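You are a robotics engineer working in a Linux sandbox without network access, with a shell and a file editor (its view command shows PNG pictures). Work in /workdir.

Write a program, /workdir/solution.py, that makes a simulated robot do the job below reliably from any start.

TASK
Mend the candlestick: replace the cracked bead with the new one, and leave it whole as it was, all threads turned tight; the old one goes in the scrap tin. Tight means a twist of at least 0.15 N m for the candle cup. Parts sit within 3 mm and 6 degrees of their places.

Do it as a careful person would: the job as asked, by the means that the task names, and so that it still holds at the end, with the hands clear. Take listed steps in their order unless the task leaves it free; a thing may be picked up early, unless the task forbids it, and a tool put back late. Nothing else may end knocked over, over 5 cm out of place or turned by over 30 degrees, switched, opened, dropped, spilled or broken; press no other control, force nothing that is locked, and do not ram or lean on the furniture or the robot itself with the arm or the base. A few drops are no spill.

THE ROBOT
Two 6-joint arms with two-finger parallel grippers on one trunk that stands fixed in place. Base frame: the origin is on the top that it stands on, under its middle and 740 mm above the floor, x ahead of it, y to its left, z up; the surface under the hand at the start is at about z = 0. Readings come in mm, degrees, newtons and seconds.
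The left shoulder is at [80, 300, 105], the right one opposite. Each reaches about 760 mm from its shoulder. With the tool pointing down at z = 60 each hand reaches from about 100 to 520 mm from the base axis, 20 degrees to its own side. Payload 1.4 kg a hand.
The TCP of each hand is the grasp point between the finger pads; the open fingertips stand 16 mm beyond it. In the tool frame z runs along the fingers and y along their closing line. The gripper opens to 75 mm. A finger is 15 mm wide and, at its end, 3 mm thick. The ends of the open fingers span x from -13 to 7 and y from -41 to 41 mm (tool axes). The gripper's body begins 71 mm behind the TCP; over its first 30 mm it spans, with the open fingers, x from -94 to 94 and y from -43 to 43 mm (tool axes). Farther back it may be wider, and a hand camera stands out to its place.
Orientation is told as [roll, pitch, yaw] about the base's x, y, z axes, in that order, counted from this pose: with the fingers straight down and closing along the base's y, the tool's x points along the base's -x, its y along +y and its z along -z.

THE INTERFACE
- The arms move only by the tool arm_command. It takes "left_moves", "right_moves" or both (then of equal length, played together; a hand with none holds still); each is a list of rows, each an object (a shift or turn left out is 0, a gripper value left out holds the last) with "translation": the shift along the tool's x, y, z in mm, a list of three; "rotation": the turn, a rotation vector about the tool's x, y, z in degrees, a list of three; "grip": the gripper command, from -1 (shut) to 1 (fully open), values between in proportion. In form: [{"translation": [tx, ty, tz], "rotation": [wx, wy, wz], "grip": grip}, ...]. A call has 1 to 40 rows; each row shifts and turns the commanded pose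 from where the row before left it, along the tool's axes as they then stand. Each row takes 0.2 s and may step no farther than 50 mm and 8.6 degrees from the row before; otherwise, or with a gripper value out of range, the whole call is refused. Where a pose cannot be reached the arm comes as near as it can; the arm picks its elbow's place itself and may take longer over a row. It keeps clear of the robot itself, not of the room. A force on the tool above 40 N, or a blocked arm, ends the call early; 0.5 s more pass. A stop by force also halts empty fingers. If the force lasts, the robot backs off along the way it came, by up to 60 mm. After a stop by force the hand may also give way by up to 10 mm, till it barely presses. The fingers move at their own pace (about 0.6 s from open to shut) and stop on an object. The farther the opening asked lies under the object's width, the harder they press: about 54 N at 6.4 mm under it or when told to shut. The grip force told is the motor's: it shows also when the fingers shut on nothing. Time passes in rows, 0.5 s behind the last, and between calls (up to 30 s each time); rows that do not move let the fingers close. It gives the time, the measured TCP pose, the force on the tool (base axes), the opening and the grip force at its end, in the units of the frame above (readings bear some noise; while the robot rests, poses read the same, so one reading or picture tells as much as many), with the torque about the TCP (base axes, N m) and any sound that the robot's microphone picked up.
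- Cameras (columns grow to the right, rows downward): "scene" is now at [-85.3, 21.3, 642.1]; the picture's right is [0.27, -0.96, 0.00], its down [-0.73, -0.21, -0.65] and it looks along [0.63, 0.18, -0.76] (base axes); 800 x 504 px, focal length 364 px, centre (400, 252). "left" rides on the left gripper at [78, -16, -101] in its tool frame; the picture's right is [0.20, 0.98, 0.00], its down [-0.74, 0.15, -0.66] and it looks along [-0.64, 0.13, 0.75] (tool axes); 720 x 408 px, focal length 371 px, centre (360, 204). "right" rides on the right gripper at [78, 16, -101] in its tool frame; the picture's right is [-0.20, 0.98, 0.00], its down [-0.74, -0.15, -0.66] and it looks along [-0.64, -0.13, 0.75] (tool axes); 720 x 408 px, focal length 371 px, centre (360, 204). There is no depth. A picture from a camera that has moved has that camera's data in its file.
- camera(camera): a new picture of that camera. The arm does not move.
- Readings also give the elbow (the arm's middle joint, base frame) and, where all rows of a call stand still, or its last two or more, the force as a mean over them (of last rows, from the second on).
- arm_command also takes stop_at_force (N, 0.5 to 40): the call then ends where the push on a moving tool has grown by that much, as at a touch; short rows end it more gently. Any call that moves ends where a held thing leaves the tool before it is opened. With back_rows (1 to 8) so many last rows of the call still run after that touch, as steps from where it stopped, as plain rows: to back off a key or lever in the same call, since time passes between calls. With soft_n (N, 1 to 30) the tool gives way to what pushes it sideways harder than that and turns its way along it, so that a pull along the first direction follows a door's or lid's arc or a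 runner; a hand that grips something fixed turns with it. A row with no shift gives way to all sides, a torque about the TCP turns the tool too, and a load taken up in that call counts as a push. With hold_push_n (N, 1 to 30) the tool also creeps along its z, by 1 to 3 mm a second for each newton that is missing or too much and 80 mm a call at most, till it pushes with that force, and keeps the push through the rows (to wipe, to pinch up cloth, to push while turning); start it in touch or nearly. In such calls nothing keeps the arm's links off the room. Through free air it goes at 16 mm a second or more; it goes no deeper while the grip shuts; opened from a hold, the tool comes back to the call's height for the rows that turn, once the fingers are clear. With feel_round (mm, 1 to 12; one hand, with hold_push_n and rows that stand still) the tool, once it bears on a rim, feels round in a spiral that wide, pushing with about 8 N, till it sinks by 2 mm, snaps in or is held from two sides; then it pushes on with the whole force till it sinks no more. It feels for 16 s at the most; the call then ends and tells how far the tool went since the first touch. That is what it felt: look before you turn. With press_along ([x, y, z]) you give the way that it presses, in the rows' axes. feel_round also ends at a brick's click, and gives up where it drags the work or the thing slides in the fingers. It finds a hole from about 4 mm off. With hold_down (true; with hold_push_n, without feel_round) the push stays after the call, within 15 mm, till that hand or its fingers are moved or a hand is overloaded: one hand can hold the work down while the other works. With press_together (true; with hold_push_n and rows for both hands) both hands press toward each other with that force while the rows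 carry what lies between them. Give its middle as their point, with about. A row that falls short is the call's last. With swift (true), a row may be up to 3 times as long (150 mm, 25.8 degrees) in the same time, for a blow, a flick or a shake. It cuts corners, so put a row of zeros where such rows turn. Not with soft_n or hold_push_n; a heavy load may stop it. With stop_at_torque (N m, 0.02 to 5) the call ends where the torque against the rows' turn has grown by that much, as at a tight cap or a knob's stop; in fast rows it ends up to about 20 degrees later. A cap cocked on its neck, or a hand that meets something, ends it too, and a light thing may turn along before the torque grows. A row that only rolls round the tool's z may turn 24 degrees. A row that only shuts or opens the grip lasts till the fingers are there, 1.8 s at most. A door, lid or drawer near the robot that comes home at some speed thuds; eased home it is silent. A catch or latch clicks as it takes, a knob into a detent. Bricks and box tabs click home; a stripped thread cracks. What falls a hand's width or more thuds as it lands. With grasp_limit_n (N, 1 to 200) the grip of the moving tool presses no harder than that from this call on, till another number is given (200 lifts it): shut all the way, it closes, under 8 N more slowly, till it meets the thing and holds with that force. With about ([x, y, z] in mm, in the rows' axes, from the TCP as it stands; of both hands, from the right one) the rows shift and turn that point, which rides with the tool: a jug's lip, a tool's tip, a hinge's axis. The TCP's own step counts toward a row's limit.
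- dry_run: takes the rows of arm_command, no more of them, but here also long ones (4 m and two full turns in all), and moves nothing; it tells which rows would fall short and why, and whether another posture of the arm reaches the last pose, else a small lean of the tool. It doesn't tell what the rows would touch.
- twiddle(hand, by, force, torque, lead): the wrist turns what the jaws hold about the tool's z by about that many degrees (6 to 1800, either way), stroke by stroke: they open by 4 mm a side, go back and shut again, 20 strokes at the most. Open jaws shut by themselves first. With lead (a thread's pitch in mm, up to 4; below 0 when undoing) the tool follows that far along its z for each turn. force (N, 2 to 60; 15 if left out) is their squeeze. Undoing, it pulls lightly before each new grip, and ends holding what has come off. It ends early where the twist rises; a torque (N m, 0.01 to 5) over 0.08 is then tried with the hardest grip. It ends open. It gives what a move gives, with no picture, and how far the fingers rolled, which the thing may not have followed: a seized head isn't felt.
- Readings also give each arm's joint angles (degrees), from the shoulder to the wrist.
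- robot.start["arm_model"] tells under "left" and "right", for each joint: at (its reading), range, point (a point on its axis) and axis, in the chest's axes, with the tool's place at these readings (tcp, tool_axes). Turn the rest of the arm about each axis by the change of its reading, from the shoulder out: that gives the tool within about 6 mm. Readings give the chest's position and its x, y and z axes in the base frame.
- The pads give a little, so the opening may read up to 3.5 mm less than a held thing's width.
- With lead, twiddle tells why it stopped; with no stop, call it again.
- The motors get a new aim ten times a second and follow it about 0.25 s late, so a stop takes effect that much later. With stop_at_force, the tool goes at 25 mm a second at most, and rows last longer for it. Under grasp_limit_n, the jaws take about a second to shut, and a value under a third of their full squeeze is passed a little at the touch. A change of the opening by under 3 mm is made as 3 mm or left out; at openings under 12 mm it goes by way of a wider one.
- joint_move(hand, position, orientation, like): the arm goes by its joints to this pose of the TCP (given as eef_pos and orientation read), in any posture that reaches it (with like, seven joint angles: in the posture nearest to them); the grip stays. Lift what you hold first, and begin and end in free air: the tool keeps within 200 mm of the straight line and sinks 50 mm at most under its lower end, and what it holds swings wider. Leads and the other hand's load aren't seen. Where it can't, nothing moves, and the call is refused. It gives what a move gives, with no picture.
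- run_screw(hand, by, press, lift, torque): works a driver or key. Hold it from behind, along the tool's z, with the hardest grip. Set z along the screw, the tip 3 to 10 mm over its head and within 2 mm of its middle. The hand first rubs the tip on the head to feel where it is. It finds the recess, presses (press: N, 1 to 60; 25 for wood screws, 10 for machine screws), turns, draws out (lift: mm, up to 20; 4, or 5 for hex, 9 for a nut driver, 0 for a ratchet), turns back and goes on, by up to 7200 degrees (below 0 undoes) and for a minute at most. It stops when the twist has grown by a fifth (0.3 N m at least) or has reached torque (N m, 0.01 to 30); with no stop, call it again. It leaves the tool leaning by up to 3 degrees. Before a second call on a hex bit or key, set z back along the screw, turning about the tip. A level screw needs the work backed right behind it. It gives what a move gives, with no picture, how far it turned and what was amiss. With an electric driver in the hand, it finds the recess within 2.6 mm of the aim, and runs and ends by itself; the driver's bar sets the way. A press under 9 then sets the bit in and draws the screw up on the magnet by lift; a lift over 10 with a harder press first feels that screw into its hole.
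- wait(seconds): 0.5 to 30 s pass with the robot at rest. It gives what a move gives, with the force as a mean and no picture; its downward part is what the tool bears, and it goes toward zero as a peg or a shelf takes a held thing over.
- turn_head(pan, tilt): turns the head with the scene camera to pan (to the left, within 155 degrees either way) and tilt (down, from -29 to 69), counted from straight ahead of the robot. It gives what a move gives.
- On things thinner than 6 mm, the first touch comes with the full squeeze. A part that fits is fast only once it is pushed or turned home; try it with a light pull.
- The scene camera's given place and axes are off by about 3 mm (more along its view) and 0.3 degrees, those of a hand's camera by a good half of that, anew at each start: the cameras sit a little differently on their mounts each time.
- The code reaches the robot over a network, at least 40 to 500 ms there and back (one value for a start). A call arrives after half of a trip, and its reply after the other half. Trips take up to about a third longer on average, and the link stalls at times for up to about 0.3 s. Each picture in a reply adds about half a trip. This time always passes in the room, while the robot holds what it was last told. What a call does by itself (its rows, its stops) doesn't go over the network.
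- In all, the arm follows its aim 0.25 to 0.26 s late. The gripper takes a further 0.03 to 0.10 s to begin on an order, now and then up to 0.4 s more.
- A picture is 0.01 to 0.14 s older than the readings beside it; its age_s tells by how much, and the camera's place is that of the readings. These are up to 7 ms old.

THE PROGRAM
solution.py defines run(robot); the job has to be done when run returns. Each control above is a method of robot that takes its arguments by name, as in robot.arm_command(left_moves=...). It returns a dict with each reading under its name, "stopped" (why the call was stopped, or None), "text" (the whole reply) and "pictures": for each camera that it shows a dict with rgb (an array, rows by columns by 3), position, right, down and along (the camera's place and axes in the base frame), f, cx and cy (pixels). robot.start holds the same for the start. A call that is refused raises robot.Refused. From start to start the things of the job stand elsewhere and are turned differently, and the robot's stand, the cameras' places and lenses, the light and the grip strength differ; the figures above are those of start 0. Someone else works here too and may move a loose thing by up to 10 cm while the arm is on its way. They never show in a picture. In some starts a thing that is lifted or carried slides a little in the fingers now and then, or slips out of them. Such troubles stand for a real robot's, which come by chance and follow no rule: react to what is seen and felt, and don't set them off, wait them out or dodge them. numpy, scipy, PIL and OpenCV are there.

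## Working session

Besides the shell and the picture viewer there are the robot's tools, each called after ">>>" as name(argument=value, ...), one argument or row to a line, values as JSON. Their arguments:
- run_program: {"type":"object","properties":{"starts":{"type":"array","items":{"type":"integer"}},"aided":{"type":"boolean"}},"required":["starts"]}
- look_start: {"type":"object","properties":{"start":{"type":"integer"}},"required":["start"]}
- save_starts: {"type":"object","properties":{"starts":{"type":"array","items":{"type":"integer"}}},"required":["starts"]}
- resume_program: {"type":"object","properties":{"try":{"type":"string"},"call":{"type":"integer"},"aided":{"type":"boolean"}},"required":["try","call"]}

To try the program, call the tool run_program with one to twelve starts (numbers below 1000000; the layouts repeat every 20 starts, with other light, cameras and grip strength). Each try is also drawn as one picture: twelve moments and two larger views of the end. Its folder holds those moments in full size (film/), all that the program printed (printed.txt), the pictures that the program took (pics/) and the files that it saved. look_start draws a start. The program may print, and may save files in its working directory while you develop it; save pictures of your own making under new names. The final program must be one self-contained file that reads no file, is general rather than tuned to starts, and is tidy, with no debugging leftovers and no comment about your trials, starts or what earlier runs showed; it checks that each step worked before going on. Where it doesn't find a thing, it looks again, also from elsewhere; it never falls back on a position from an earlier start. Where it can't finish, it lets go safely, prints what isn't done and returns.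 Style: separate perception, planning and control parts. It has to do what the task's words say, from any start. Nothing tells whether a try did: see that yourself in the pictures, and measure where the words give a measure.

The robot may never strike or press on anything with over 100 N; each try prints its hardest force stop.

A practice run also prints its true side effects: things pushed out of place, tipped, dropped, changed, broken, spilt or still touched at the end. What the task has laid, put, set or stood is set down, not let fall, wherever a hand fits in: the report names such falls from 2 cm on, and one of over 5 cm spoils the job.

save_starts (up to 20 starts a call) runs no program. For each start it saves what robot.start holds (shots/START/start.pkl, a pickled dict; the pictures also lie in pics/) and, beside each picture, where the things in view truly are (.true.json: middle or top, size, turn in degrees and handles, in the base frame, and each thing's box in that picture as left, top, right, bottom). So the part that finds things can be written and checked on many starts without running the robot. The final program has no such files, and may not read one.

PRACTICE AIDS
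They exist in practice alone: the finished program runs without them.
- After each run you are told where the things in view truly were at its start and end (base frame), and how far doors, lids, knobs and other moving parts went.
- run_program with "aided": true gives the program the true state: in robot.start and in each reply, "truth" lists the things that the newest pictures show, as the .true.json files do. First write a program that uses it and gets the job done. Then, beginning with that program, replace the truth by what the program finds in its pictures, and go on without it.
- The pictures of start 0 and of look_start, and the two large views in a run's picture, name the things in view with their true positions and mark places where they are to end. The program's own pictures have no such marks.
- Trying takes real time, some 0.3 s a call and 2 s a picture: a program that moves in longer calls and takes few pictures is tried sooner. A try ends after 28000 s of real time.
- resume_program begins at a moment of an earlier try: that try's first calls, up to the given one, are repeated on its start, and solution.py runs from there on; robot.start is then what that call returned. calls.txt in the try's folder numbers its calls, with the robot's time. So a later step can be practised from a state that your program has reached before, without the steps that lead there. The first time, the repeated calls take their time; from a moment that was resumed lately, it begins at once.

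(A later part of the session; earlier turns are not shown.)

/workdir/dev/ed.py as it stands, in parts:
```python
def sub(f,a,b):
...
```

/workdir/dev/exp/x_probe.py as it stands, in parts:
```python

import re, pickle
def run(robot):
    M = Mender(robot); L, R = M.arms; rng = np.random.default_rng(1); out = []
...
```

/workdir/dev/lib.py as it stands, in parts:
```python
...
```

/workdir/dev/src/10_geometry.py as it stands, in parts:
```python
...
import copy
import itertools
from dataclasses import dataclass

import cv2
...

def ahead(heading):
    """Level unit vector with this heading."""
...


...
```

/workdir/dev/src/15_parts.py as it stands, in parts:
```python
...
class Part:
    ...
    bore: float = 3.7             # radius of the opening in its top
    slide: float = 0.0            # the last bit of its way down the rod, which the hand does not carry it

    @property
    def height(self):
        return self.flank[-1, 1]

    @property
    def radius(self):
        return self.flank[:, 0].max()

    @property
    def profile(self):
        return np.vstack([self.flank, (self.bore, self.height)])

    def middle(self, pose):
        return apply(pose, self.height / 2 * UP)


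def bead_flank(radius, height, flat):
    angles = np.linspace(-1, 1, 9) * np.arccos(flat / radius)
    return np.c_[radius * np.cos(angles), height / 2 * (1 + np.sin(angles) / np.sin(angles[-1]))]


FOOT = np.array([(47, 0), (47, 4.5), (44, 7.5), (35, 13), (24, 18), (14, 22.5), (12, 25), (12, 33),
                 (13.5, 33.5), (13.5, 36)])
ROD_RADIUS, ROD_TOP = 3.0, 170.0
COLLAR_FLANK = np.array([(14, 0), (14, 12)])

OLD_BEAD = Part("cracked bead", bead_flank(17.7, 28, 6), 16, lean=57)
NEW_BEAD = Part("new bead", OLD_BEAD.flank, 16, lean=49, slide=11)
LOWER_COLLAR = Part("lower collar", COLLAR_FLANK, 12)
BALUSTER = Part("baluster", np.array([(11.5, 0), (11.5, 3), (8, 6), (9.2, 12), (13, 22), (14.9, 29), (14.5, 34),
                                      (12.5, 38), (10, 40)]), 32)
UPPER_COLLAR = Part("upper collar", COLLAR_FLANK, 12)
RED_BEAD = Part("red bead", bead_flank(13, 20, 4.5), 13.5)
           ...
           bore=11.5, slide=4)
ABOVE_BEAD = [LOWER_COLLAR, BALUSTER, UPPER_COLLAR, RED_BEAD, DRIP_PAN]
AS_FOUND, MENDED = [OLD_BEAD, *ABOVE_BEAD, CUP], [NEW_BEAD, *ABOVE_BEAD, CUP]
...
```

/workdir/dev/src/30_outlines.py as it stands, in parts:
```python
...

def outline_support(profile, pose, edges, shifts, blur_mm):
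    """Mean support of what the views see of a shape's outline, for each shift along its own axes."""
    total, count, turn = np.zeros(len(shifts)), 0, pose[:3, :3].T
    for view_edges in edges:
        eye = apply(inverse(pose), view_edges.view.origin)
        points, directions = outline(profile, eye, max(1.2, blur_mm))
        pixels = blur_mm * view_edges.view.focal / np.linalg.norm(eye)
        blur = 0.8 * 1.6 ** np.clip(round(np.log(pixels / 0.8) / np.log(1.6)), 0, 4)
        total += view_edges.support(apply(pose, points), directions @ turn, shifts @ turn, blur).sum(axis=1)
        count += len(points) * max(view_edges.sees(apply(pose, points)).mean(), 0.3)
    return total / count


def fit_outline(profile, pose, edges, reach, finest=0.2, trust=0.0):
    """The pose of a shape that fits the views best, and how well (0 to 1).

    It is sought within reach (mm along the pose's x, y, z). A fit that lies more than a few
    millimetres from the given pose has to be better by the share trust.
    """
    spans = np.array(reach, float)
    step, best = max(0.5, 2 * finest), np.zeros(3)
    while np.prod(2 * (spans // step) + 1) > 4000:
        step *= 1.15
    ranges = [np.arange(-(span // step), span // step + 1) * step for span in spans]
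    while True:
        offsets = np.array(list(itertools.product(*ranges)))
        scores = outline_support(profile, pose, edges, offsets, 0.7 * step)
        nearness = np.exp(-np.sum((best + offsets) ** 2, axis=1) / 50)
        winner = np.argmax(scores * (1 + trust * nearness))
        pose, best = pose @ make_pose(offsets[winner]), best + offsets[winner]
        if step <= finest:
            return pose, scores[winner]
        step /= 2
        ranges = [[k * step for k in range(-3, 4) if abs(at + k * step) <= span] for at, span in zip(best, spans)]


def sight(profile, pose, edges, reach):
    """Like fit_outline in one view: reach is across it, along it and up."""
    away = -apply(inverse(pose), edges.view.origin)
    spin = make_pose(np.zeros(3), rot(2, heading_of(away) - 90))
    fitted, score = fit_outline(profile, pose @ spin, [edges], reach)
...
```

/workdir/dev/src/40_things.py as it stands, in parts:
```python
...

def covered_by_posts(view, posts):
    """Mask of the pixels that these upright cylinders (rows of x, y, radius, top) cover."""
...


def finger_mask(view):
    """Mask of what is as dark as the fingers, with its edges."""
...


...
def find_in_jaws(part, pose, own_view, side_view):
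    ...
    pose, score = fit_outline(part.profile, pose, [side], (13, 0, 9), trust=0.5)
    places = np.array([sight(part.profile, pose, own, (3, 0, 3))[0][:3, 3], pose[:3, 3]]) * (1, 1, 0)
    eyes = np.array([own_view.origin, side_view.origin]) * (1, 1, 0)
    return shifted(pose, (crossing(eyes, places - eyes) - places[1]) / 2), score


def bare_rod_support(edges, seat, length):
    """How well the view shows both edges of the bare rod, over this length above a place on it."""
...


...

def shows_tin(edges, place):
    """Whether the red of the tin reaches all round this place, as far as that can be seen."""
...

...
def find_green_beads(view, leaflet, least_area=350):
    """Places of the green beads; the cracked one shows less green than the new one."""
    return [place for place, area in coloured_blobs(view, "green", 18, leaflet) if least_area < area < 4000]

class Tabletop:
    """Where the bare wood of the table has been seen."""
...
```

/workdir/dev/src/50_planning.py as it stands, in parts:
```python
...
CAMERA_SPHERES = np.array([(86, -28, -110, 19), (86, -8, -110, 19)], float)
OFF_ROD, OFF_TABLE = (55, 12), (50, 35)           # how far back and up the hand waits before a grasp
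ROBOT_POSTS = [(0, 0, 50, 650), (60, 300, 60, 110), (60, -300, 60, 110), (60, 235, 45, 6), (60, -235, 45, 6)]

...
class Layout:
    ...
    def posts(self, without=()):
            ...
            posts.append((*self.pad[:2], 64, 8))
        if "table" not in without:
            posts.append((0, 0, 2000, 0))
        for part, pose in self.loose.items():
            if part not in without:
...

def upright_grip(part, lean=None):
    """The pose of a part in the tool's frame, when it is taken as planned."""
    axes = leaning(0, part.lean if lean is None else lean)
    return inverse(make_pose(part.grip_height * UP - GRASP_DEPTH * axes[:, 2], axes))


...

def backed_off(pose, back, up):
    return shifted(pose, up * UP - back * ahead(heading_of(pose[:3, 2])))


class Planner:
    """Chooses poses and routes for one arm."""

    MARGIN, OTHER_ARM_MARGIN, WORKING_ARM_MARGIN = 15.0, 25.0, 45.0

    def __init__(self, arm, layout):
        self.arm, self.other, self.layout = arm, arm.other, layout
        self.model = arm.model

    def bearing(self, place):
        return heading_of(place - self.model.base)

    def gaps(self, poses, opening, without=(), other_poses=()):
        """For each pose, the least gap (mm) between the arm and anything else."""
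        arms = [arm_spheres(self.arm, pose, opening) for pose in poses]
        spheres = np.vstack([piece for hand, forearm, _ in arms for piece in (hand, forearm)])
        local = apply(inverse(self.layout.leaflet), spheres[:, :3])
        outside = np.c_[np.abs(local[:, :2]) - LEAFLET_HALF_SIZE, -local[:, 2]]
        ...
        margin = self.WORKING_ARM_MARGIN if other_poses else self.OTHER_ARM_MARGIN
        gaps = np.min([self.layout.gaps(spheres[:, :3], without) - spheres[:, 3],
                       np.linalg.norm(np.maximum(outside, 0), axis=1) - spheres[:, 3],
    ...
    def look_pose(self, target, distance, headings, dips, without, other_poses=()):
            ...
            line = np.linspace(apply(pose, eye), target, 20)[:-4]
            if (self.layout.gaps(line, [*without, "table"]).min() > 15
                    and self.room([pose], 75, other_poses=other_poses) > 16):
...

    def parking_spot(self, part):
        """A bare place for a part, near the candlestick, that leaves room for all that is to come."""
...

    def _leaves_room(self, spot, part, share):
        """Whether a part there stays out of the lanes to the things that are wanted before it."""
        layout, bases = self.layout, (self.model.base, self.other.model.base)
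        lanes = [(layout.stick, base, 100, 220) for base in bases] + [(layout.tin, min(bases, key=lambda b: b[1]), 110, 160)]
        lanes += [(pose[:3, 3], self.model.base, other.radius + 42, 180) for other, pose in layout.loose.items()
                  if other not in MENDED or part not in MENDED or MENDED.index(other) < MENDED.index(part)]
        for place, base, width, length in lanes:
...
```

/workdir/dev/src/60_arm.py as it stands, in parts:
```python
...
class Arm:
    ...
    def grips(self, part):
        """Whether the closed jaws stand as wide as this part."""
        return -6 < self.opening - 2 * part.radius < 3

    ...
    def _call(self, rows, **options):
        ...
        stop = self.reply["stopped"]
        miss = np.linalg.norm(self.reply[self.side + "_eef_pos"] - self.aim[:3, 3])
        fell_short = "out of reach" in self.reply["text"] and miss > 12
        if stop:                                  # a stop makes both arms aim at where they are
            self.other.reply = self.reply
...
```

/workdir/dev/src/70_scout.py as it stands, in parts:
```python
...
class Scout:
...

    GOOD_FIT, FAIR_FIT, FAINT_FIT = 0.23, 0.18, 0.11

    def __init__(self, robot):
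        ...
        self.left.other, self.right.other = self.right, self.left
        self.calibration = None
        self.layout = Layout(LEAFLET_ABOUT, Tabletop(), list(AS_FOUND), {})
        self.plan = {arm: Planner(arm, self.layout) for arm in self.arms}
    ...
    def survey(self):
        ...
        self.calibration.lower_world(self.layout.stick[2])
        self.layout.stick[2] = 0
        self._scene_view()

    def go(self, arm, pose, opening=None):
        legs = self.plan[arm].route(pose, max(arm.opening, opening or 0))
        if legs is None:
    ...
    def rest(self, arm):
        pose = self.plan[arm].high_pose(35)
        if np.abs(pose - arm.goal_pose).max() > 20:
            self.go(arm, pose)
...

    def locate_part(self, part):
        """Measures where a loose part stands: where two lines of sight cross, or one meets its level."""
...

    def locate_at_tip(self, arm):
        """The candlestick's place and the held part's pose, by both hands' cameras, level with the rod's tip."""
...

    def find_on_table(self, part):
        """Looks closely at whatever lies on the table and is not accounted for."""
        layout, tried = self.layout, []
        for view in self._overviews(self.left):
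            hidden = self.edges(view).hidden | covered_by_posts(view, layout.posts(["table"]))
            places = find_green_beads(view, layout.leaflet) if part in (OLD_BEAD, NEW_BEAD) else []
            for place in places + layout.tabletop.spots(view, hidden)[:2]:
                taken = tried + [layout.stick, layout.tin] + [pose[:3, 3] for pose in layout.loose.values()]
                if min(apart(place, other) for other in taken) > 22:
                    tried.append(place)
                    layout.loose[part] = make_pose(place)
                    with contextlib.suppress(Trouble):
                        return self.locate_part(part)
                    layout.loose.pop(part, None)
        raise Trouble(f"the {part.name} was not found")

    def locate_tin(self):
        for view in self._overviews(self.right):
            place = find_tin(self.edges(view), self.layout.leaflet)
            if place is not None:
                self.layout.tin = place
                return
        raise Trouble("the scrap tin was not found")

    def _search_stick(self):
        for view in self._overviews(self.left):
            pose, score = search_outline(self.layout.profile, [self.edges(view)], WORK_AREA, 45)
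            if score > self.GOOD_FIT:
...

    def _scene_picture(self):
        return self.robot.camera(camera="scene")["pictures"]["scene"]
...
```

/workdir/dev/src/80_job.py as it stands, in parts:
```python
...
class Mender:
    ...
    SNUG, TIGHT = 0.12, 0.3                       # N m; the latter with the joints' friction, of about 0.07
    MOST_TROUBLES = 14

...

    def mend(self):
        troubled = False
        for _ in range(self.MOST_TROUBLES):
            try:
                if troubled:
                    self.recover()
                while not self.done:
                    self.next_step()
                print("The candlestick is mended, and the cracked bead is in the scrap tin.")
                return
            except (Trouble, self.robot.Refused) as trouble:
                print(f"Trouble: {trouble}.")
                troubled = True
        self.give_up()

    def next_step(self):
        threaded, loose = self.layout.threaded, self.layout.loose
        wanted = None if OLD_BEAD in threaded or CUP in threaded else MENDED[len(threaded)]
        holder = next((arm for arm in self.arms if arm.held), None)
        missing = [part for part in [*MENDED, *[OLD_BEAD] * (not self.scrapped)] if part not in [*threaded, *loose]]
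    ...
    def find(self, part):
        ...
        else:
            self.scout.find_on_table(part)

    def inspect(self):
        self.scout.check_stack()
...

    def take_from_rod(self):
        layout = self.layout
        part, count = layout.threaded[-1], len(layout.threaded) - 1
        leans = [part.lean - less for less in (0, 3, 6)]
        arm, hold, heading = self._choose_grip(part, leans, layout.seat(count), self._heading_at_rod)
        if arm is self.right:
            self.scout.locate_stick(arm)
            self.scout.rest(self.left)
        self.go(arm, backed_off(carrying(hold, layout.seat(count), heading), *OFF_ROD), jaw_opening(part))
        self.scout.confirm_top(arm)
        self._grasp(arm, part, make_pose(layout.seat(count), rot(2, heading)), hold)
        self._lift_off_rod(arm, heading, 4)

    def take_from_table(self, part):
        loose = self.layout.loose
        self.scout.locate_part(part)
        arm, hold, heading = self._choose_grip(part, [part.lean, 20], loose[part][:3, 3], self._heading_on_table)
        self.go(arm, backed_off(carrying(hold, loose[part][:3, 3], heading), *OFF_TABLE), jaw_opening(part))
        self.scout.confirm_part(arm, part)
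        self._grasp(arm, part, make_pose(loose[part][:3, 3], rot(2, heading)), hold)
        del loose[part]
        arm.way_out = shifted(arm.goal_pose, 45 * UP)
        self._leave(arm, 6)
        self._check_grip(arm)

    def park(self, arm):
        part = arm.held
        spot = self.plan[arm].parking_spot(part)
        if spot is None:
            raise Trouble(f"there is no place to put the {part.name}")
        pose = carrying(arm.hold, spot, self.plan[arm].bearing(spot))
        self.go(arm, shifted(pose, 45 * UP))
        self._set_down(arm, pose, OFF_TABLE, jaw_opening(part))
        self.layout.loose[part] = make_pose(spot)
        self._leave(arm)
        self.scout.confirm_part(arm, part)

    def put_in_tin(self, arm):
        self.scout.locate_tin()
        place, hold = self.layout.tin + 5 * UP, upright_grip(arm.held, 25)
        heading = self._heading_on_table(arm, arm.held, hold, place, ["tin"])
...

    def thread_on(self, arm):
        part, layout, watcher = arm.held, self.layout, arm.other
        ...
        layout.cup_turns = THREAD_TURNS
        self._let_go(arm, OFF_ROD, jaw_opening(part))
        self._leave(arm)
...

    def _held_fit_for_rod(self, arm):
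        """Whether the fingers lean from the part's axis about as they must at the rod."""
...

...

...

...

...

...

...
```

View /tmp/a.png

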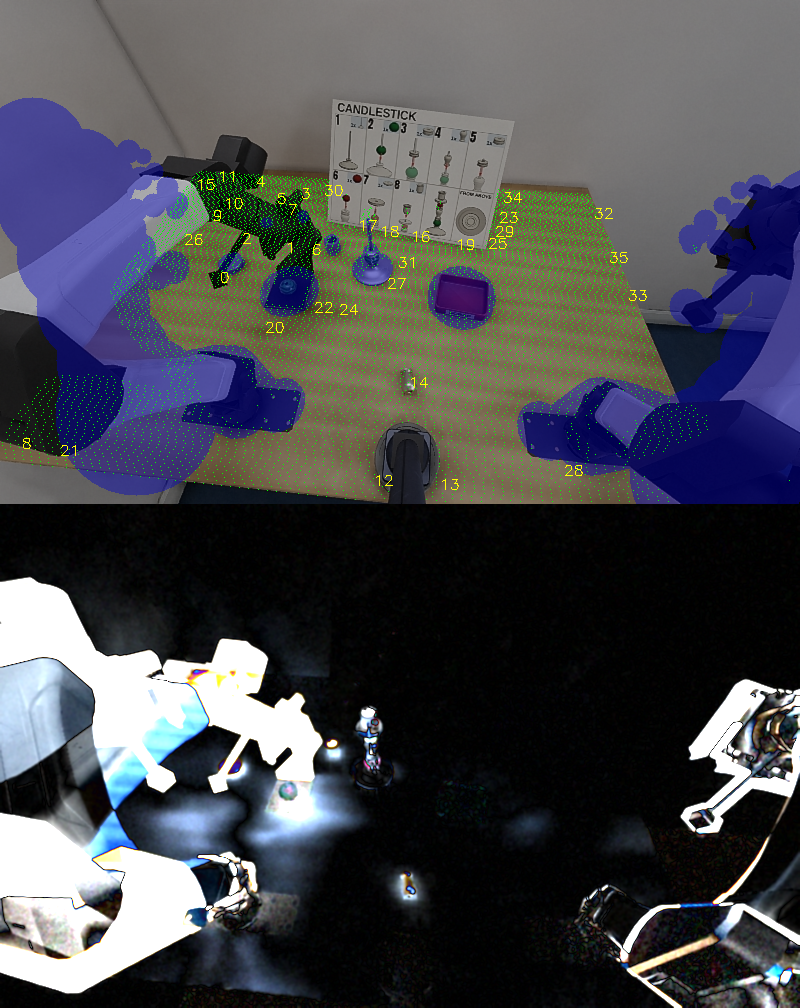

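```bash
cd /workdir/dev; cat > /tmp/e.py <<'P'
from ed import *
# ---------------- geometry
sub(G,'import itertools\n','import itertools\nimport re\n')
sub(G,'''def ahead(heading):''','''def tilt_of(pose):
    """The angle of a pose's z axis from the vertical."""
    return np.degrees(np.arccos(np.clip(pose[2, 2], -1, 1)))


def ahead(heading):''')
# ---------------- parts
between(PA,'    slide: float = 0.0','def bead_flank','''    slide: float = 0.0            # the last bit of its way down the rod, which the hand does not carry it
    rests: tuple = (0, 90)        # the tilts at which it may lie on the table
    colour: str = "silver"

    @property
    def height(self):
        return self.flank[-1, 1]

    @property
    def radius(self):
        return self.flank[:, 0].max()

    @property
    def profile(self):
        return np.vstack([(3.7, 0), self.flank, (self.bore, self.height)])

    @property
    def reversible(self):
        return max(self.rests) < 180

    def middle(self, pose):
        return apply(pose, self.height / 2 * UP)

    def depth(self, tilt):
        """How far it reaches below its middle at this tilt."""
        sine, cosine = np.abs(np.sin(np.radians(tilt))), np.cos(np.radians(tilt))
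        return np.max((self.flank - (0, self.height / 2)) @ (sine, -cosine))

    def posed(self, middle, tilt=0.0, heading=0.0):
        """Its pose with its middle here, and its top tilted toward the heading."""
        return make_pose(middle, rot(2, heading) @ rot(1, tilt)) @ make_pose(-self.height / 2 * UP)


''')
between(PA,'OLD_BEAD = Part(','ABOVE_BEAD =','''BEAD_RESTS = (0, 40, 65, 90)
OLD_BEAD = Part("cracked bead", bead_flank(17.7, 28, 6), 16, lean=57, rests=BEAD_RESTS, colour="green")
NEW_BEAD = Part("new bead", OLD_BEAD.flank, 16, lean=49, slide=11, rests=BEAD_RESTS, colour="green")
LOWER_COLLAR = Part("lower collar", COLLAR_FLANK, 12)
BALUSTER = Part("baluster", np.array([(11.5, 0), (11.5, 3), (8, 6), (9.2, 12), (13, 22), (14.9, 29), (14.5, 34),
                                      (12.5, 38), (10, 40)]), 32, rests=(0, 84, 180))
UPPER_COLLAR = Part("upper collar", COLLAR_FLANK, 12)
RED_BEAD = Part("red bead", bead_flank(13, 20, 4.5), 13.5, rests=BEAD_RESTS, colour="red")
DRIP_PAN = Part("drip pan", np.array([(11, 0), (12, 3), (27, 7.5), (27, 13.5)]), 13, rests=(0, 25, 75, 180))
CUP = Part("candle cup", np.array([(11, 0), (11.5, 3), (14.8, 7.5), (14.8, 32), (17, 35), (17, 37.5)]), 34,
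           bore=11.5, slide=4, rests=(0, 84, 180))
''')
# ---------------- outlines
between(OU,'def outline_support(',None,'''def outline_support(profile, pose, edges, shifts, blur_mm):
    """Mean support of what the views see of a shape's outline, for each of its shifts."""
    total, count = np.zeros(len(shifts)), 0
    for view_edges in edges:
        eye = apply(inverse(pose), view_edges.view.origin)
        points, directions = outline(profile, eye, max(1.2, blur_mm))
        pixels = blur_mm * view_edges.view.focal / np.linalg.norm(eye)
        blur = 0.8 * 1.6 ** np.clip(round(np.log(pixels / 0.8) / np.log(1.6)), 0, 4)
        total += view_edges.support(apply(pose, points), directions @ pose[:3, :3].T, shifts, blur).sum(axis=1)
        count += len(points) * max(view_edges.sees(apply(pose, points)).mean(), 0.3)
    return total / count


def fit_outline(profile, pose, edges, reach, axes=None, finest=0.2, trust=0.0):
    """The pose of a shape that fits the views best, and how well (0 to 1).

    It is sought within reach (mm along the given axes, or else its own). A fit that lies more than
    a few millimetres from the given pose has to be better by the share trust.
    """
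    spans, axes = np.array(reach, float), pose[:3, :3] if axes is None else axes
    step, best = max(0.5, 2 * finest), np.zeros(3)
    while np.prod(2 * (spans // step) + 1) > 4000:
        step *= 1.15
    ranges = [np.arange(-(span // step), span // step + 1) * step for span in spans]
    while True:
        offsets = np.array(list(itertools.product(*ranges)))
        scores = outline_support(profile, pose, edges, offsets @ axes.T, 0.7 * step)
        nearness = np.exp(-np.sum((best + offsets) ** 2, axis=1) / 50)
        winner = np.argmax(scores * (1 + trust * nearness))
        pose, best = shifted(pose, axes @ offsets[winner]), best + offsets[winner]
        if step <= finest:
            return pose, scores[winner]
        step /= 2
        ranges = [[k * step for k in range(-3, 4) if abs(at + k * step) <= span] for at, span in zip(best, spans)]


def sight(profile, pose, edges, reach):
    """Like fit_outline in one view: reach is across it, along it and up."""
    return fit_outline(profile, pose, [edges], reach, rot(2, heading_of(pose[:3, 3] - edges.view.origin) - 90))
''')
# ---------------- things
between(TH,'def covered_by_posts','def finger_mask','')
sub(TH,'''def bare_rod_support''','''def find_lying(part, middle, edges):
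    """The pose of a part near this place, whichever way it lies, and how well it fits the views.

    Each view is fitted by itself; the place is where their lines of sight cross, or where one meets the table.
    """
    def fit(attitude, reach, finest):
        pose = part.posed(middle, *attitude)
        fits = [fit_outline(part.profile, pose, [one], (reach, reach, 0), one.view.pose[:3, :3], finest)
                for one in edges]
        return np.mean([score for _, score in fits]), np.array([part.middle(pose) for pose, _ in fits]), attitude

    eyes = np.array([one.view.origin for one in edges])
    resting = [(tilt, heading) for tilt in part.rests for heading in (range(0, 360, 20) if tilt % 180 else [0])]
    for reach, finest in ((18, 1), (7, 0.5)):
        fits = sorted((fit(attitude, reach, finest) for attitude in resting),
                      key=lambda one: -one[0] * (1 + 0.1 * (one[2][0] == 0)))
        score, middles, attitude = fits[0]
        resting = [(0, 0)] + [one[2] for one in fits[:10]]
        if len(edges) == 2:
            middle = crossing(eyes, middles - eyes)
        else:
            middle = edges[0].view.on_level(edges[0].view.project(middles[0]), part.depth(attitude[0]))
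    for step in (10, 5) if attitude[0] % 180 else ():
        near = itertools.product(*(angle + np.array([-step, 0, step]) for angle in attitude))
        score, _, attitude = max((fit(one, 6, 0.5) for one in near), key=lambda one: one[0])
    coloured = all(colour_at(one.view, middle) == part.colour for one in edges)
    return part.posed(middle, *attitude), score * coloured


def bare_rod_support''')
sub(TH,'''def shows_tin''','''def colour_at(view, point):
    """The colour of a part with its middle at this point."""
    disc = cv2.circle(np.zeros(view.rgb.shape[:2], np.uint8), np.int32(view.project(point)).tolist(),
                      round(10 * view.focal / np.linalg.norm(point - view.origin)), 1, -1)
    return next((colour for colour in ("green", "red")
                 if np.sum(colour_mask(view, colour) * disc) > 0.4 * disc.sum()), "silver")


def shows_tin''')
between(TH,'class Tabletop:',None,'''def wood_mask(view):
    """Mask of what has the colour that most of the table before the robot has."""
    colour = np.log(cv2.GaussianBlur(view.rgb, (0, 0), 1.5) + 4.0)
    warmth, greenness = colour[..., 0] - colour[..., 2], colour[..., 1] - colour[..., ::2].mean(axis=2)
    places = view.on_level(np.indices(view.size).T, 0)
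    middle = np.linalg.norm(places - (200, 0, 0), axis=2) < 200
    return ((np.abs(warmth - np.median(warmth[middle]) - 0.1) < 0.32)
            & (np.abs(greenness - np.median(greenness[middle])) < 0.1))


def changed_places(before, edges, pad):
    """Where something small lies that an earlier view from the same pose lacks, on the wood or the pad."""
    view = edges.view
    first, last = (np.log(cv2.GaussianBlur(np.float32(one.rgb), (0, 0), 1) + 12) for one in (before, view))
    change = np.uint8(np.clip(128 + 200 * (last - first), 0, 255))
    change = cv2.absdiff(change, cv2.medianBlur(change, 35)).max(axis=2) / 200
    places = view.on_level(np.indices(view.size).T, 12)
    ground = ndimage.binary_erosion(wood_mask(before), iterations=3) | (np.linalg.norm(places - pad, axis=2) < 60)
    ground &= ~edges.hidden & (np.linalg.norm(places, axis=2) < 850)
    boldness = cv2.GaussianBlur(np.maximum(change - 0.05, 0) * ground, (0, 0), 4)
    peaks = (boldness == cv2.dilate(boldness, np.ones((19, 19)))) & (boldness > 0.008)
    return list(places[peaks][np.argsort(-boldness[peaks])])


class Tabletop:
    """Where the bare wood of the table has been seen."""

    CELL, CORNER, CELLS = 5.0, np.array([-100.0, -700.0]), (160, 280)

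    def __init__(self):
        self.bare = np.zeros(self.CELLS, bool)
        self.points = np.dstack([*(np.indices(self.CELLS) * self.CELL + self.CORNER[:, None, None]),
                                 np.zeros(self.CELLS)])

    def add(self, view):
        self.bare |= cv2.remap(np.uint8(wood_mask(view)), np.float32(view.project(self.points)), None,
                               cv2.INTER_NEAREST) > 0

    def left_edge(self):
        """How far to the left the table has been seen to reach; there it meets the wall."""
        strip = (self.points[:, 0, 0] > 380) & (self.points[:, 0, 0] < 600)
        return max(self.points[0, self.bare[strip].mean(axis=0) > 0.5, 1], default=0)

    def is_bare(self, place, radius):
        near = np.linalg.norm(self.points[..., :2] - place[:2], axis=2) < radius
        return self.bare[near].sum() > 0.96 * np.pi * (radius / self.CELL) ** 2
''')
sub(TH,'''    places = np.array([sight(part.profile, pose, own, (3, 0, 3))[0][:3, 3], pose[:3, 3]]) * (1, 1, 0)
    eyes = np.array([own_view.origin, side_view.origin]) * (1, 1, 0)
    return shifted(pose, (crossing(eyes, places - eyes) - places[1]) / 2), score''','''    own_pose, own_score = sight(part.profile, pose, own, (3, 0, 3))
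    places = np.array([own_pose[:3, 3], pose[:3, 3]]) * (1, 1, 0)
    eyes = np.array([own_view.origin, side_view.origin]) * (1, 1, 0)
    return shifted(pose, (crossing(eyes, places - eyes) - places[1]) / 2), (score + own_score) / 2''')
sub(TH,'''    """Places of the green beads; the cracked one shows less green than the new one."""''','''    """Places of the green beads; the cracked one shows less green than the new one does."""''')
# ---------------- planning
sub(PL,'''OFF_ROD, OFF_TABLE = (55, 12), (50, 35)           # how far back and up the hand waits before a grasp
''','')
sub(PL,'''        if "table" not in without:
            posts.append((0, 0, 2000, 0))
''','')
sub(PL,'''def upright_grip(part, lean=None):
    """The pose of a part in the tool's frame, when it is taken as planned."""
    axes = leaning(0, part.lean if lean is None else lean)
    return inverse(make_pose(part.grip_height * UP - GRASP_DEPTH * axes[:, 2], axes))
''','''def planned_hold(part, lean, tilt=0.0):
    """The pose of a part in the tool's frame, when it lies at this tilt and is taken with this lean."""
    pose, axes = part.posed(part.depth(tilt) * UP, tilt), leaning(0, lean)
    point = apply(pose, part.grip_height * UP)
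    return inverse(make_pose(at_height(point, max(point[2], 9)) - GRASP_DEPTH * axes[:, 2], axes)) @ pose


def upright_lean(hold):
    """The lean of the fingers at which a part that is held in this way is upright."""
    return -heading_of((-hold[2, 2], hold[0, 2]))


def in_jaws_plane(part, pose, heading):
    """The pose of a loose part as jaws with this heading take it, and its tilt toward that heading."""
    tilt = heading_of((pose[2, 2], pose[:3, 2] @ ahead(heading)))
    return part.posed(part.middle(pose), tilt, heading), tilt
''')
between(PL,'def backed_off(','class Planner','''def backed_off(pose, back, up):
    return shifted(pose, up * UP - back * ahead(heading_of(pose[:3, 2])))


def off_rod(pose):
    """Where the hand waits before a grasp at the rod."""
    return backed_off(pose, 55, 12)


def off_table(pose):
    """Where the hand waits before a grasp on the table."""
    return pose @ make_pose(-60 * UP)


def way_between(first, last):
    return [first, *blend(first, last, 22, 90)]


''')
sub(PL,'''        """For each pose, the least gap (mm) between the arm and anything else."""''','''        """For each pose, the least gap (mm) between the arm and anything else.

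        With "table" left out, the fingertips and what they hold may touch it.
        """''')
sub(PL,'''        gaps = np.min([self.layout.gaps(spheres[:, :3], without) - spheres[:, 3],''','''        spared = np.where(spheres[:, 3] <= 6, np.inf, 5) if "table" in without else 0
        gaps = np.min([self.layout.gaps(spheres[:, :3], without) - spheres[:, 3],
                       spheres[:, 2] - spheres[:, 3] + spared,''')
sub(PL,'''(self.layout.gaps(line, [*without, "table"]).min() > 15''','''(self.layout.gaps(line, without).min() > 15''')
between(PL,'    def parking_spot(','    def _leaves_room','''    def table_grip(self, part):
        """The heading and hold for taking a loose part so that it can best be put upright, or None."""
        pose, merits = self.layout.loose[part], {}
        place, bearing = part.middle(pose), self.bearing(pose[:3, 3])
        headings, leans = list(bearing + np.arange(-105, 106, 15)), [part.lean, 20, 0]
        if tilt_of(pose) > 15:
            leans = range(-42, 55, 6)
        if 15 < tilt_of(pose) < 165:
            lengthwise = [bearing + (heading_of(pose[:3, 2]) + turn - bearing + 180) % 360 - 180 for turn in (0, 180)]
            headings = lengthwise + headings * (part.rests == BEAD_RESTS)
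        without = [part, "table", *["pad"] * (apart(place, self.layout.pad) < 70)]
        for heading, lean in itertools.product(headings, leans):
            taken, tilt = in_jaws_plane(part, pose, heading)
            hold = planned_hold(part, lean, tilt)
            tool = taken @ inverse(hold)
            room = self.room(way_between(tool, off_table(tool)), jaw_opening(part), without)
            if room > 6:
                needed = upright_lean(hold)
                unfit = abs(lean - part.lean) if tilt_of(pose) <= 15 else 2 * max(needed - 42, -32 - needed, 0)
                askew = np.degrees(np.arcsin(abs(pose[:3, 2] @ ahead(heading + 90))))
                merits[heading, lean, tilt] = min(room, 25) - 0.1 * abs(heading - bearing) - unfit - askew
        if not merits:
            return None
        heading, lean, tilt = max(merits, key=merits.get)
        return heading, planned_hold(part, lean, tilt)

    def parking_pose(self, part, hold):
        """A pose for the held part on a bare place, as nearly upright as the hand can put it, or None."""
        tilts = [tilt for tilt in sorted(range(-180, 181, 4), key=abs)
                 if -52 < upright_lean(hold) - tilt < 58 and np.abs(np.subtract(part.rests, abs(tilt))).min() < 14]
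        levels = [(self._free_spots(part, spacing, lanes), room)
                  for spacing, room, lanes in [(50, 15, 1), (28, 12, 1), (24, 9, 0.75)]]
        for tilt, (spots, room) in itertools.product(tilts, levels):
            offsets = (0, 45, -45, 90, -90) if abs(tilt) < 14 else (90, -90, 45, -45)
            for offset, spot in itertools.product(offsets, spots):
                pose = part.posed(spot + part.depth(tilt) * UP, tilt, self.bearing(spot) + offset)
                tool = pose @ inverse(hold)
                if (self.room([tool], jaw_opening(part), ["table"]) > room
                        and self.room(way_between(tool, off_table(tool)), jaw_opening(part), ["table"]) > room):
                    return pose
        return None

    def _free_spots(self, part, spacing, lanes):
        """Bare places, the nearest to the candlestick first, that leave room for all that is to come."""
        layout = self.layout
        spots = np.array([at_height(self.model.base + reach * ahead(bearing * self.model.sign), 0)
                          for reach in range(240, 500, 15) for bearing in range(-85, 95, 3)])
        spots = [spot for spot in spots[layout.gaps(spots) > part.radius + spacing]
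                 if self._leaves_room(spot, part, lanes) and layout.tabletop.is_bare(spot, part.radius + spacing)]
        return sorted(spots, key=lambda spot: apart(spot, layout.stick) + 0.5 * apart(spot, self.model.base))

''')
sub(PL,'''        lanes = [(layout.stick, base, 100, 220) for base in bases] + [(layout.tin, min(bases, key=lambda b: b[1]), 110, 160)]
''','''        lanes = [(layout.stick, base, 100, 220) for base in bases]
        lanes += [(layout.tin, min(bases, key=lambda base: base[1]), 110, 160)]
''')
# ---------------- arm
sub(AR,'return -6 < self.opening','return -8.5 < self.opening')
sub(AR,'''        miss = np.linalg.norm(self.reply[self.side + "_eef_pos"] - self.aim[:3, 3])
        fell_short = "out of reach" in self.reply["text"] and miss > 12
''','''        miss = min(np.linalg.norm(self.reply[self.side + "_eef_pos"] - pose[:3, 3])
                   for pose in (self.aim, self.model.chain(self.goal)[0]))
        fell_short = "out of reach" in self.reply["text"] and miss > 12
        if "left the tool" in (stop or ""):
            self.held = None
''')
sub(G,'import re\n','')
# ---------------- scout
sub(SC,'GOOD_FIT, FAIR_FIT, FAINT_FIT = 0.23, 0.18, 0.11','GOOD_FIT, FAIR_FIT, FAINT_FIT = 0.23, 0.18, 0.15')
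sub(SC,'''        self.calibration = None
''','''        self.calibration, self.first_views = None, []
''')
sub(SC,'''        self.layout.stick[2] = 0
        self._scene_view()
''','''        self.layout.stick[2] = 0
        self.first_views = list(self._scene_views())
        self.rest(self.right)
        self.locate_tin()
''')
sub(SC,'np.abs(pose - arm.goal_pose).max() > 20','np.abs(pose - arm.goal_pose).max() > 2')
between(SC,'    def locate_part(','    def locate_at_tip','''    def locate_part(self, part, rivals=()):
        """Measures how a loose part lies, and makes sure that what lies there is none of the rivals."""
        layout = self.layout
        middle = part.middle(layout.loose[part])
        edges = self._look_at(middle, 260, (32, 44, 22, 56, 70), [part])
        del layout.loose[part]
        pose, score = find_lying(part, middle, edges)
        for rival in rivals:
            rival_pose, rival_score = find_lying(rival, middle, edges)
            if rival_score > max(1.15 * score, self.GOOD_FIT):
                layout.loose[rival], score = rival_pose, 0
                break
        if score < self.GOOD_FIT:
            raise Trouble(f"the {part.name} is not where it was")
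        layout.loose[part] = pose

    def confirm_part(self, arm, part):
        """Corrects a loose part's place, across the line of sight, by a look from where the hand is."""
        pose, view = self.layout.loose.pop(part), arm.look()
        steep = view.origin[2] - pose[2, 3] > apart(view.origin, pose[:3, 3])
        pose, score = sight(part.profile, pose, self.edges(view, pose[:3, 3]), (10, 9, 0) if steep else (10, 0, 9))
        if score < self.GOOD_FIT:
            raise Trouble(f"the {part.name} is not where it was")
        self.layout.loose[part] = pose

''')
between(SC,'    def find_on_table(','    def locate_tin','''    def find_on_table(self, part):
        """Looks closely at whatever has come to lie on the table and is not accounted for."""
        layout, tried = self.layout, []
        for view, places in self._candidates(part):
            known = [(other.middle(pose), other.radius + 10) for other, pose in layout.loose.items()]
            known += [(layout.stick + 12 * UP, 52), (layout.tin + 12 * UP, 50)] + [(place, 20) for place in tried]
            known = [(view.on_level(view.project(point), 12), radius) for point, radius in known]
            for place in [place for place in places if all(apart(place, at) > radius for at, radius in known)][:3]:
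                tried.append(at_height(place, 12))
                rivals = [other for other, pose in layout.loose.items() if apart(pose[:3, 3], place) < 130
                          and other.colour == part.colour and other.flank is not part.flank]
                layout.loose[part] = part.posed(tried[-1])
                with contextlib.suppress(Trouble):
                    return self.locate_part(part, rivals)
                layout.loose.pop(part, None)
        raise Trouble(f"the {part.name} was not found")

    def _candidates(self, part):
        """Views, each with the places in it where a lost part may lie."""
        for before, view in zip(self.first_views, self._scene_views()):
            yield view, changed_places(before, self.edges(view), self.layout.pad + 12 * UP)
        if part.colour != "silver":
            for view in self._overviews(self.left):
                yield view, [place for place, area in coloured_blobs(view, part.colour, 12, self.layout.leaflet)
                             if area < 4000]

''')
sub(SC,'''    def _scene_picture(self):''','''    def _scene_views(self):
        """The head's views with both arms aside, and with each in turn over the middle, baring its own side."""
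        for inward in (None, *self.arms):
            for arm in self.arms:
                if arm is not inward:
                    self.rest(arm)
            if inward:
                self.go(inward, self.plan[inward].high_pose(-35))
            yield self._scene_view()

    def _scene_picture(self):''')
# ---------------- job
sub(JO,'MOST_TROUBLES = 14','MOST_STEPS, MOST_TROUBLES = 120, 16')
between(JO,'    def mend(','    def next_step','''    def mend(self):
        troubles, troubled = 0, False
        for _ in range(self.MOST_STEPS):
            try:
                if troubled:
                    self.recover()
                self.next_step()
                troubled = False
            except (Trouble, self.robot.Refused) as trouble:
                print(f"Trouble: {trouble}.")
                troubles, troubled = troubles + 1, True
            if self.done or troubles == self.MOST_TROUBLES:
                break
        if self.done:
            print("The candlestick is mended, and the cracked bead is in the scrap tin.")
        else:
            self.give_up()

''')
sub(JO,'''            self.scout.find_on_table(part)
''','''            self.scout.find_on_table(part)
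            self._pick_up(part)
''')
between(JO,'    def take_from_rod(','    def thread_on','''    def take_from_rod(self):
        layout = self.layout
        part, count = layout.threaded[-1], len(layout.threaded) - 1
        for arm, less in itertools.product(self._arms_for(part), (0, 3, 6)):
            self.scout.rest(arm.other)
            hold = planned_hold(part, part.lean - less)
            heading = self._heading_at_rod(arm, part, hold, layout.seat(count))
            if heading is not None:
                break
        else:
            raise Trouble(f"the hands have no room at the {part.name}")
        if arm is self.right:
            self.scout.locate_stick(arm)
            self.scout.rest(self.left)
        self.go(arm, off_rod(carrying(hold, layout.seat(count), heading)), jaw_opening(part))
        self.scout.confirm_top(arm)
        self._grasp(arm, part, make_pose(layout.seat(count), rot(2, heading)), hold)
        self._lift_off_rod(arm, heading, 4)

    def take_from_table(self, part):
        self.scout.locate_part(part)
        self._pick_up(part)

    def _pick_up(self, part):
        loose = self.layout.loose
        if part is OLD_BEAD:
            loose[part] = part.posed(part.middle(loose[part]))
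        for arm in self._arms_for(part):
            self.scout.rest(arm.other)
            grip = self.plan[arm].table_grip(part)
            if grip is not None:
                break
        else:
            raise Trouble(f"the hands have no room at the {part.name}")
        heading, hold = grip
        self.go(arm, off_table(in_jaws_plane(part, loose[part], heading)[0] @ inverse(hold)), jaw_opening(part))
        self.scout.confirm_part(arm, part)
        self._grasp(arm, part, in_jaws_plane(part, loose[part], heading)[0], hold)
        self.grip_spoilt = tilt_of(loose.pop(part)) > 15
        arm.way_out = shifted(arm.goal_pose, 45 * UP)
        self._leave(arm, 6)
        self._check_grip(arm)

    def park(self, arm):
        part = arm.held
        pose = self.plan[arm].parking_pose(part, arm.hold)
        if pose is None:
            raise Trouble(f"there is no place to put the {part.name}")
        tool = pose @ inverse(arm.hold)
        self.go(arm, shifted(tool, 45 * UP))
        self._set_down(arm, tool, jaw_opening(part))
        upright = tilt_of(pose) < 15
        self.layout.loose[part] = make_pose(at_height(pose[:3, 3], 0)) if upright else pose
        self._leave(arm)
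        if upright:
            self.scout.confirm_part(arm, part)

    def put_in_tin(self, arm):
        place, hold = self.layout.tin + 5 * UP, planned_hold(arm.held, 25)

        def poses_for(heading):
            return way_between(carrying(hold, place, heading), backed_off(carrying(hold, place, heading), 40, 55))

        heading = self.plan[arm].best_heading(place, poses_for, jaw_opening(arm.held), ["table", "tin"])
        if heading is None:
            self.park(arm)
            return
        self.go(arm, poses_for(heading)[-1])
        if not shows_tin(self.scout.edges(arm.look()), place):
            self.scout.locate_tin()
            raise Trouble("the scrap tin is not where it was")
        self._set_down(arm, carrying(hold, place, heading), arm.opening + 12)
        self._leave(arm)
        self.scout.rest(arm)
        self.scrapped = self.scout.finds_in_tin()

''')
sub(JO,'self._let_go(arm, OFF_ROD, jaw_opening(part))','self._let_go(arm, off_rod, jaw_opening(part))')
between(JO,'    def _held_fit_for_rod','    def _heading_at_rod','''    def _held_fit_for_rod(self, arm):
        """Whether the fingers lean from the part's axis about as they must at the rod."""
        return abs(upright_lean(arm.hold) - arm.held.lean) < 8 and not self.grip_spoilt

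    def _arms_for(self, part):
        """The hands in the order in which they are tried; the right one is at the tin's side."""
        return self.arms[::-1] if part is OLD_BEAD else self.arms

''')
sub(JO,'''            return [seated, backed_off(seated, *OFF_ROD), carrying(hold, at_height(seat, self.CLEAR_OF_ROD), heading)]''','''            return [*way_between(seated, off_rod(seated)), carrying(hold, at_height(seat, self.CLEAR_OF_ROD), heading)]''')
between(JO,'    def _heading_on_table','    def _grasp','')
between(JO,'    def _set_down','    def _leave','''    def _set_down(self, arm, pose, opening):
        arm.way_out = arm.goal_pose
        arm.line(shifted(pose, 10 * UP), 7)
        self._check_grip(arm)
        arm.push(shifted(pose, -5 * UP), 1.5)
        self._let_go(arm, off_table, opening)

    def _let_go(self, arm, stand_off, opening):
        arm.set_jaws(opening)
        arm.held, arm.way_out = None, stand_off(arm.goal_pose)

''')
sub(JO,'backed_off(self.layout.cup_grip(middle), *OFF_ROD)','off_rod(self.layout.cup_grip(middle))')
P
./py /tmp/e.py; grep -n "OFF_\|upright_grip\|parking_spot\|\"table\"" src/*.py | cut -c1-160; cat > /tmp/e2.py <<'P'
from lib import *
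for L,t in ((45,0),(-35,84),(45,-84),(45,180),(20,40)): print(L,t,upright_lean(planned_hold(BALUSTER,L,t)))
print([ (p.name,[round(p.depth(t),1) for t in p.rests]) for p in MENDED])
P
./py /tmp/e2.py
```

```text
src/50_planning.py:159:        With "table" left out, the fingertips and what they hold may touch it.
src/50_planning.py:168:        spared = np.where(spheres[:, 3] <= 6, np.inf, 5) if "table" in without else 0
src/50_planning.py:316:        without = [part, "table", *["pad"] * (apart(place, self.layout.pad) < 70)]
src/50_planning.py:343:                if (self.room([tool], jaw_opening(part), ["table"]) > room
src/50_planning.py:344:                        and self.room(way_between(tool, off_table(tool)), jaw_opening(part), ["table"]) > room):
src/80_job.py:185:        heading = self.plan[arm].best_heading(place, poses_for, jaw_opening(arm.held), ["table", "tin"])
45 0 45.0
-35 84 49.00000000000001
45 -84 -39.00000000000001
45 180 -135.00000000000003
20 40 59.99999999999999
[('new bead', [np.float64(14.0), np.float64(16.0), np.float64(17.2), np.float64(17.7)]), ('lower collar', [np.float64(6.0), np.float64(14.0)]), ('baluster', [np.float64(20.0), np.float64(13.9), np.float64(20.0)]), ('upper collar', [np.float64(6.0), np.float64(14.0)]), ('red bead', [np.float64(10.0), np.float64(11.6), np.float64(12.6), np.float64(13.0)]), ('drip pan', [np.float64(6.8), np.float64(10.8), np.float64(25.9), np.float64(6.8)]), ('candle cup', [np.float64(18.8), np.float64(15.9), np.float64(18.8)])]
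```

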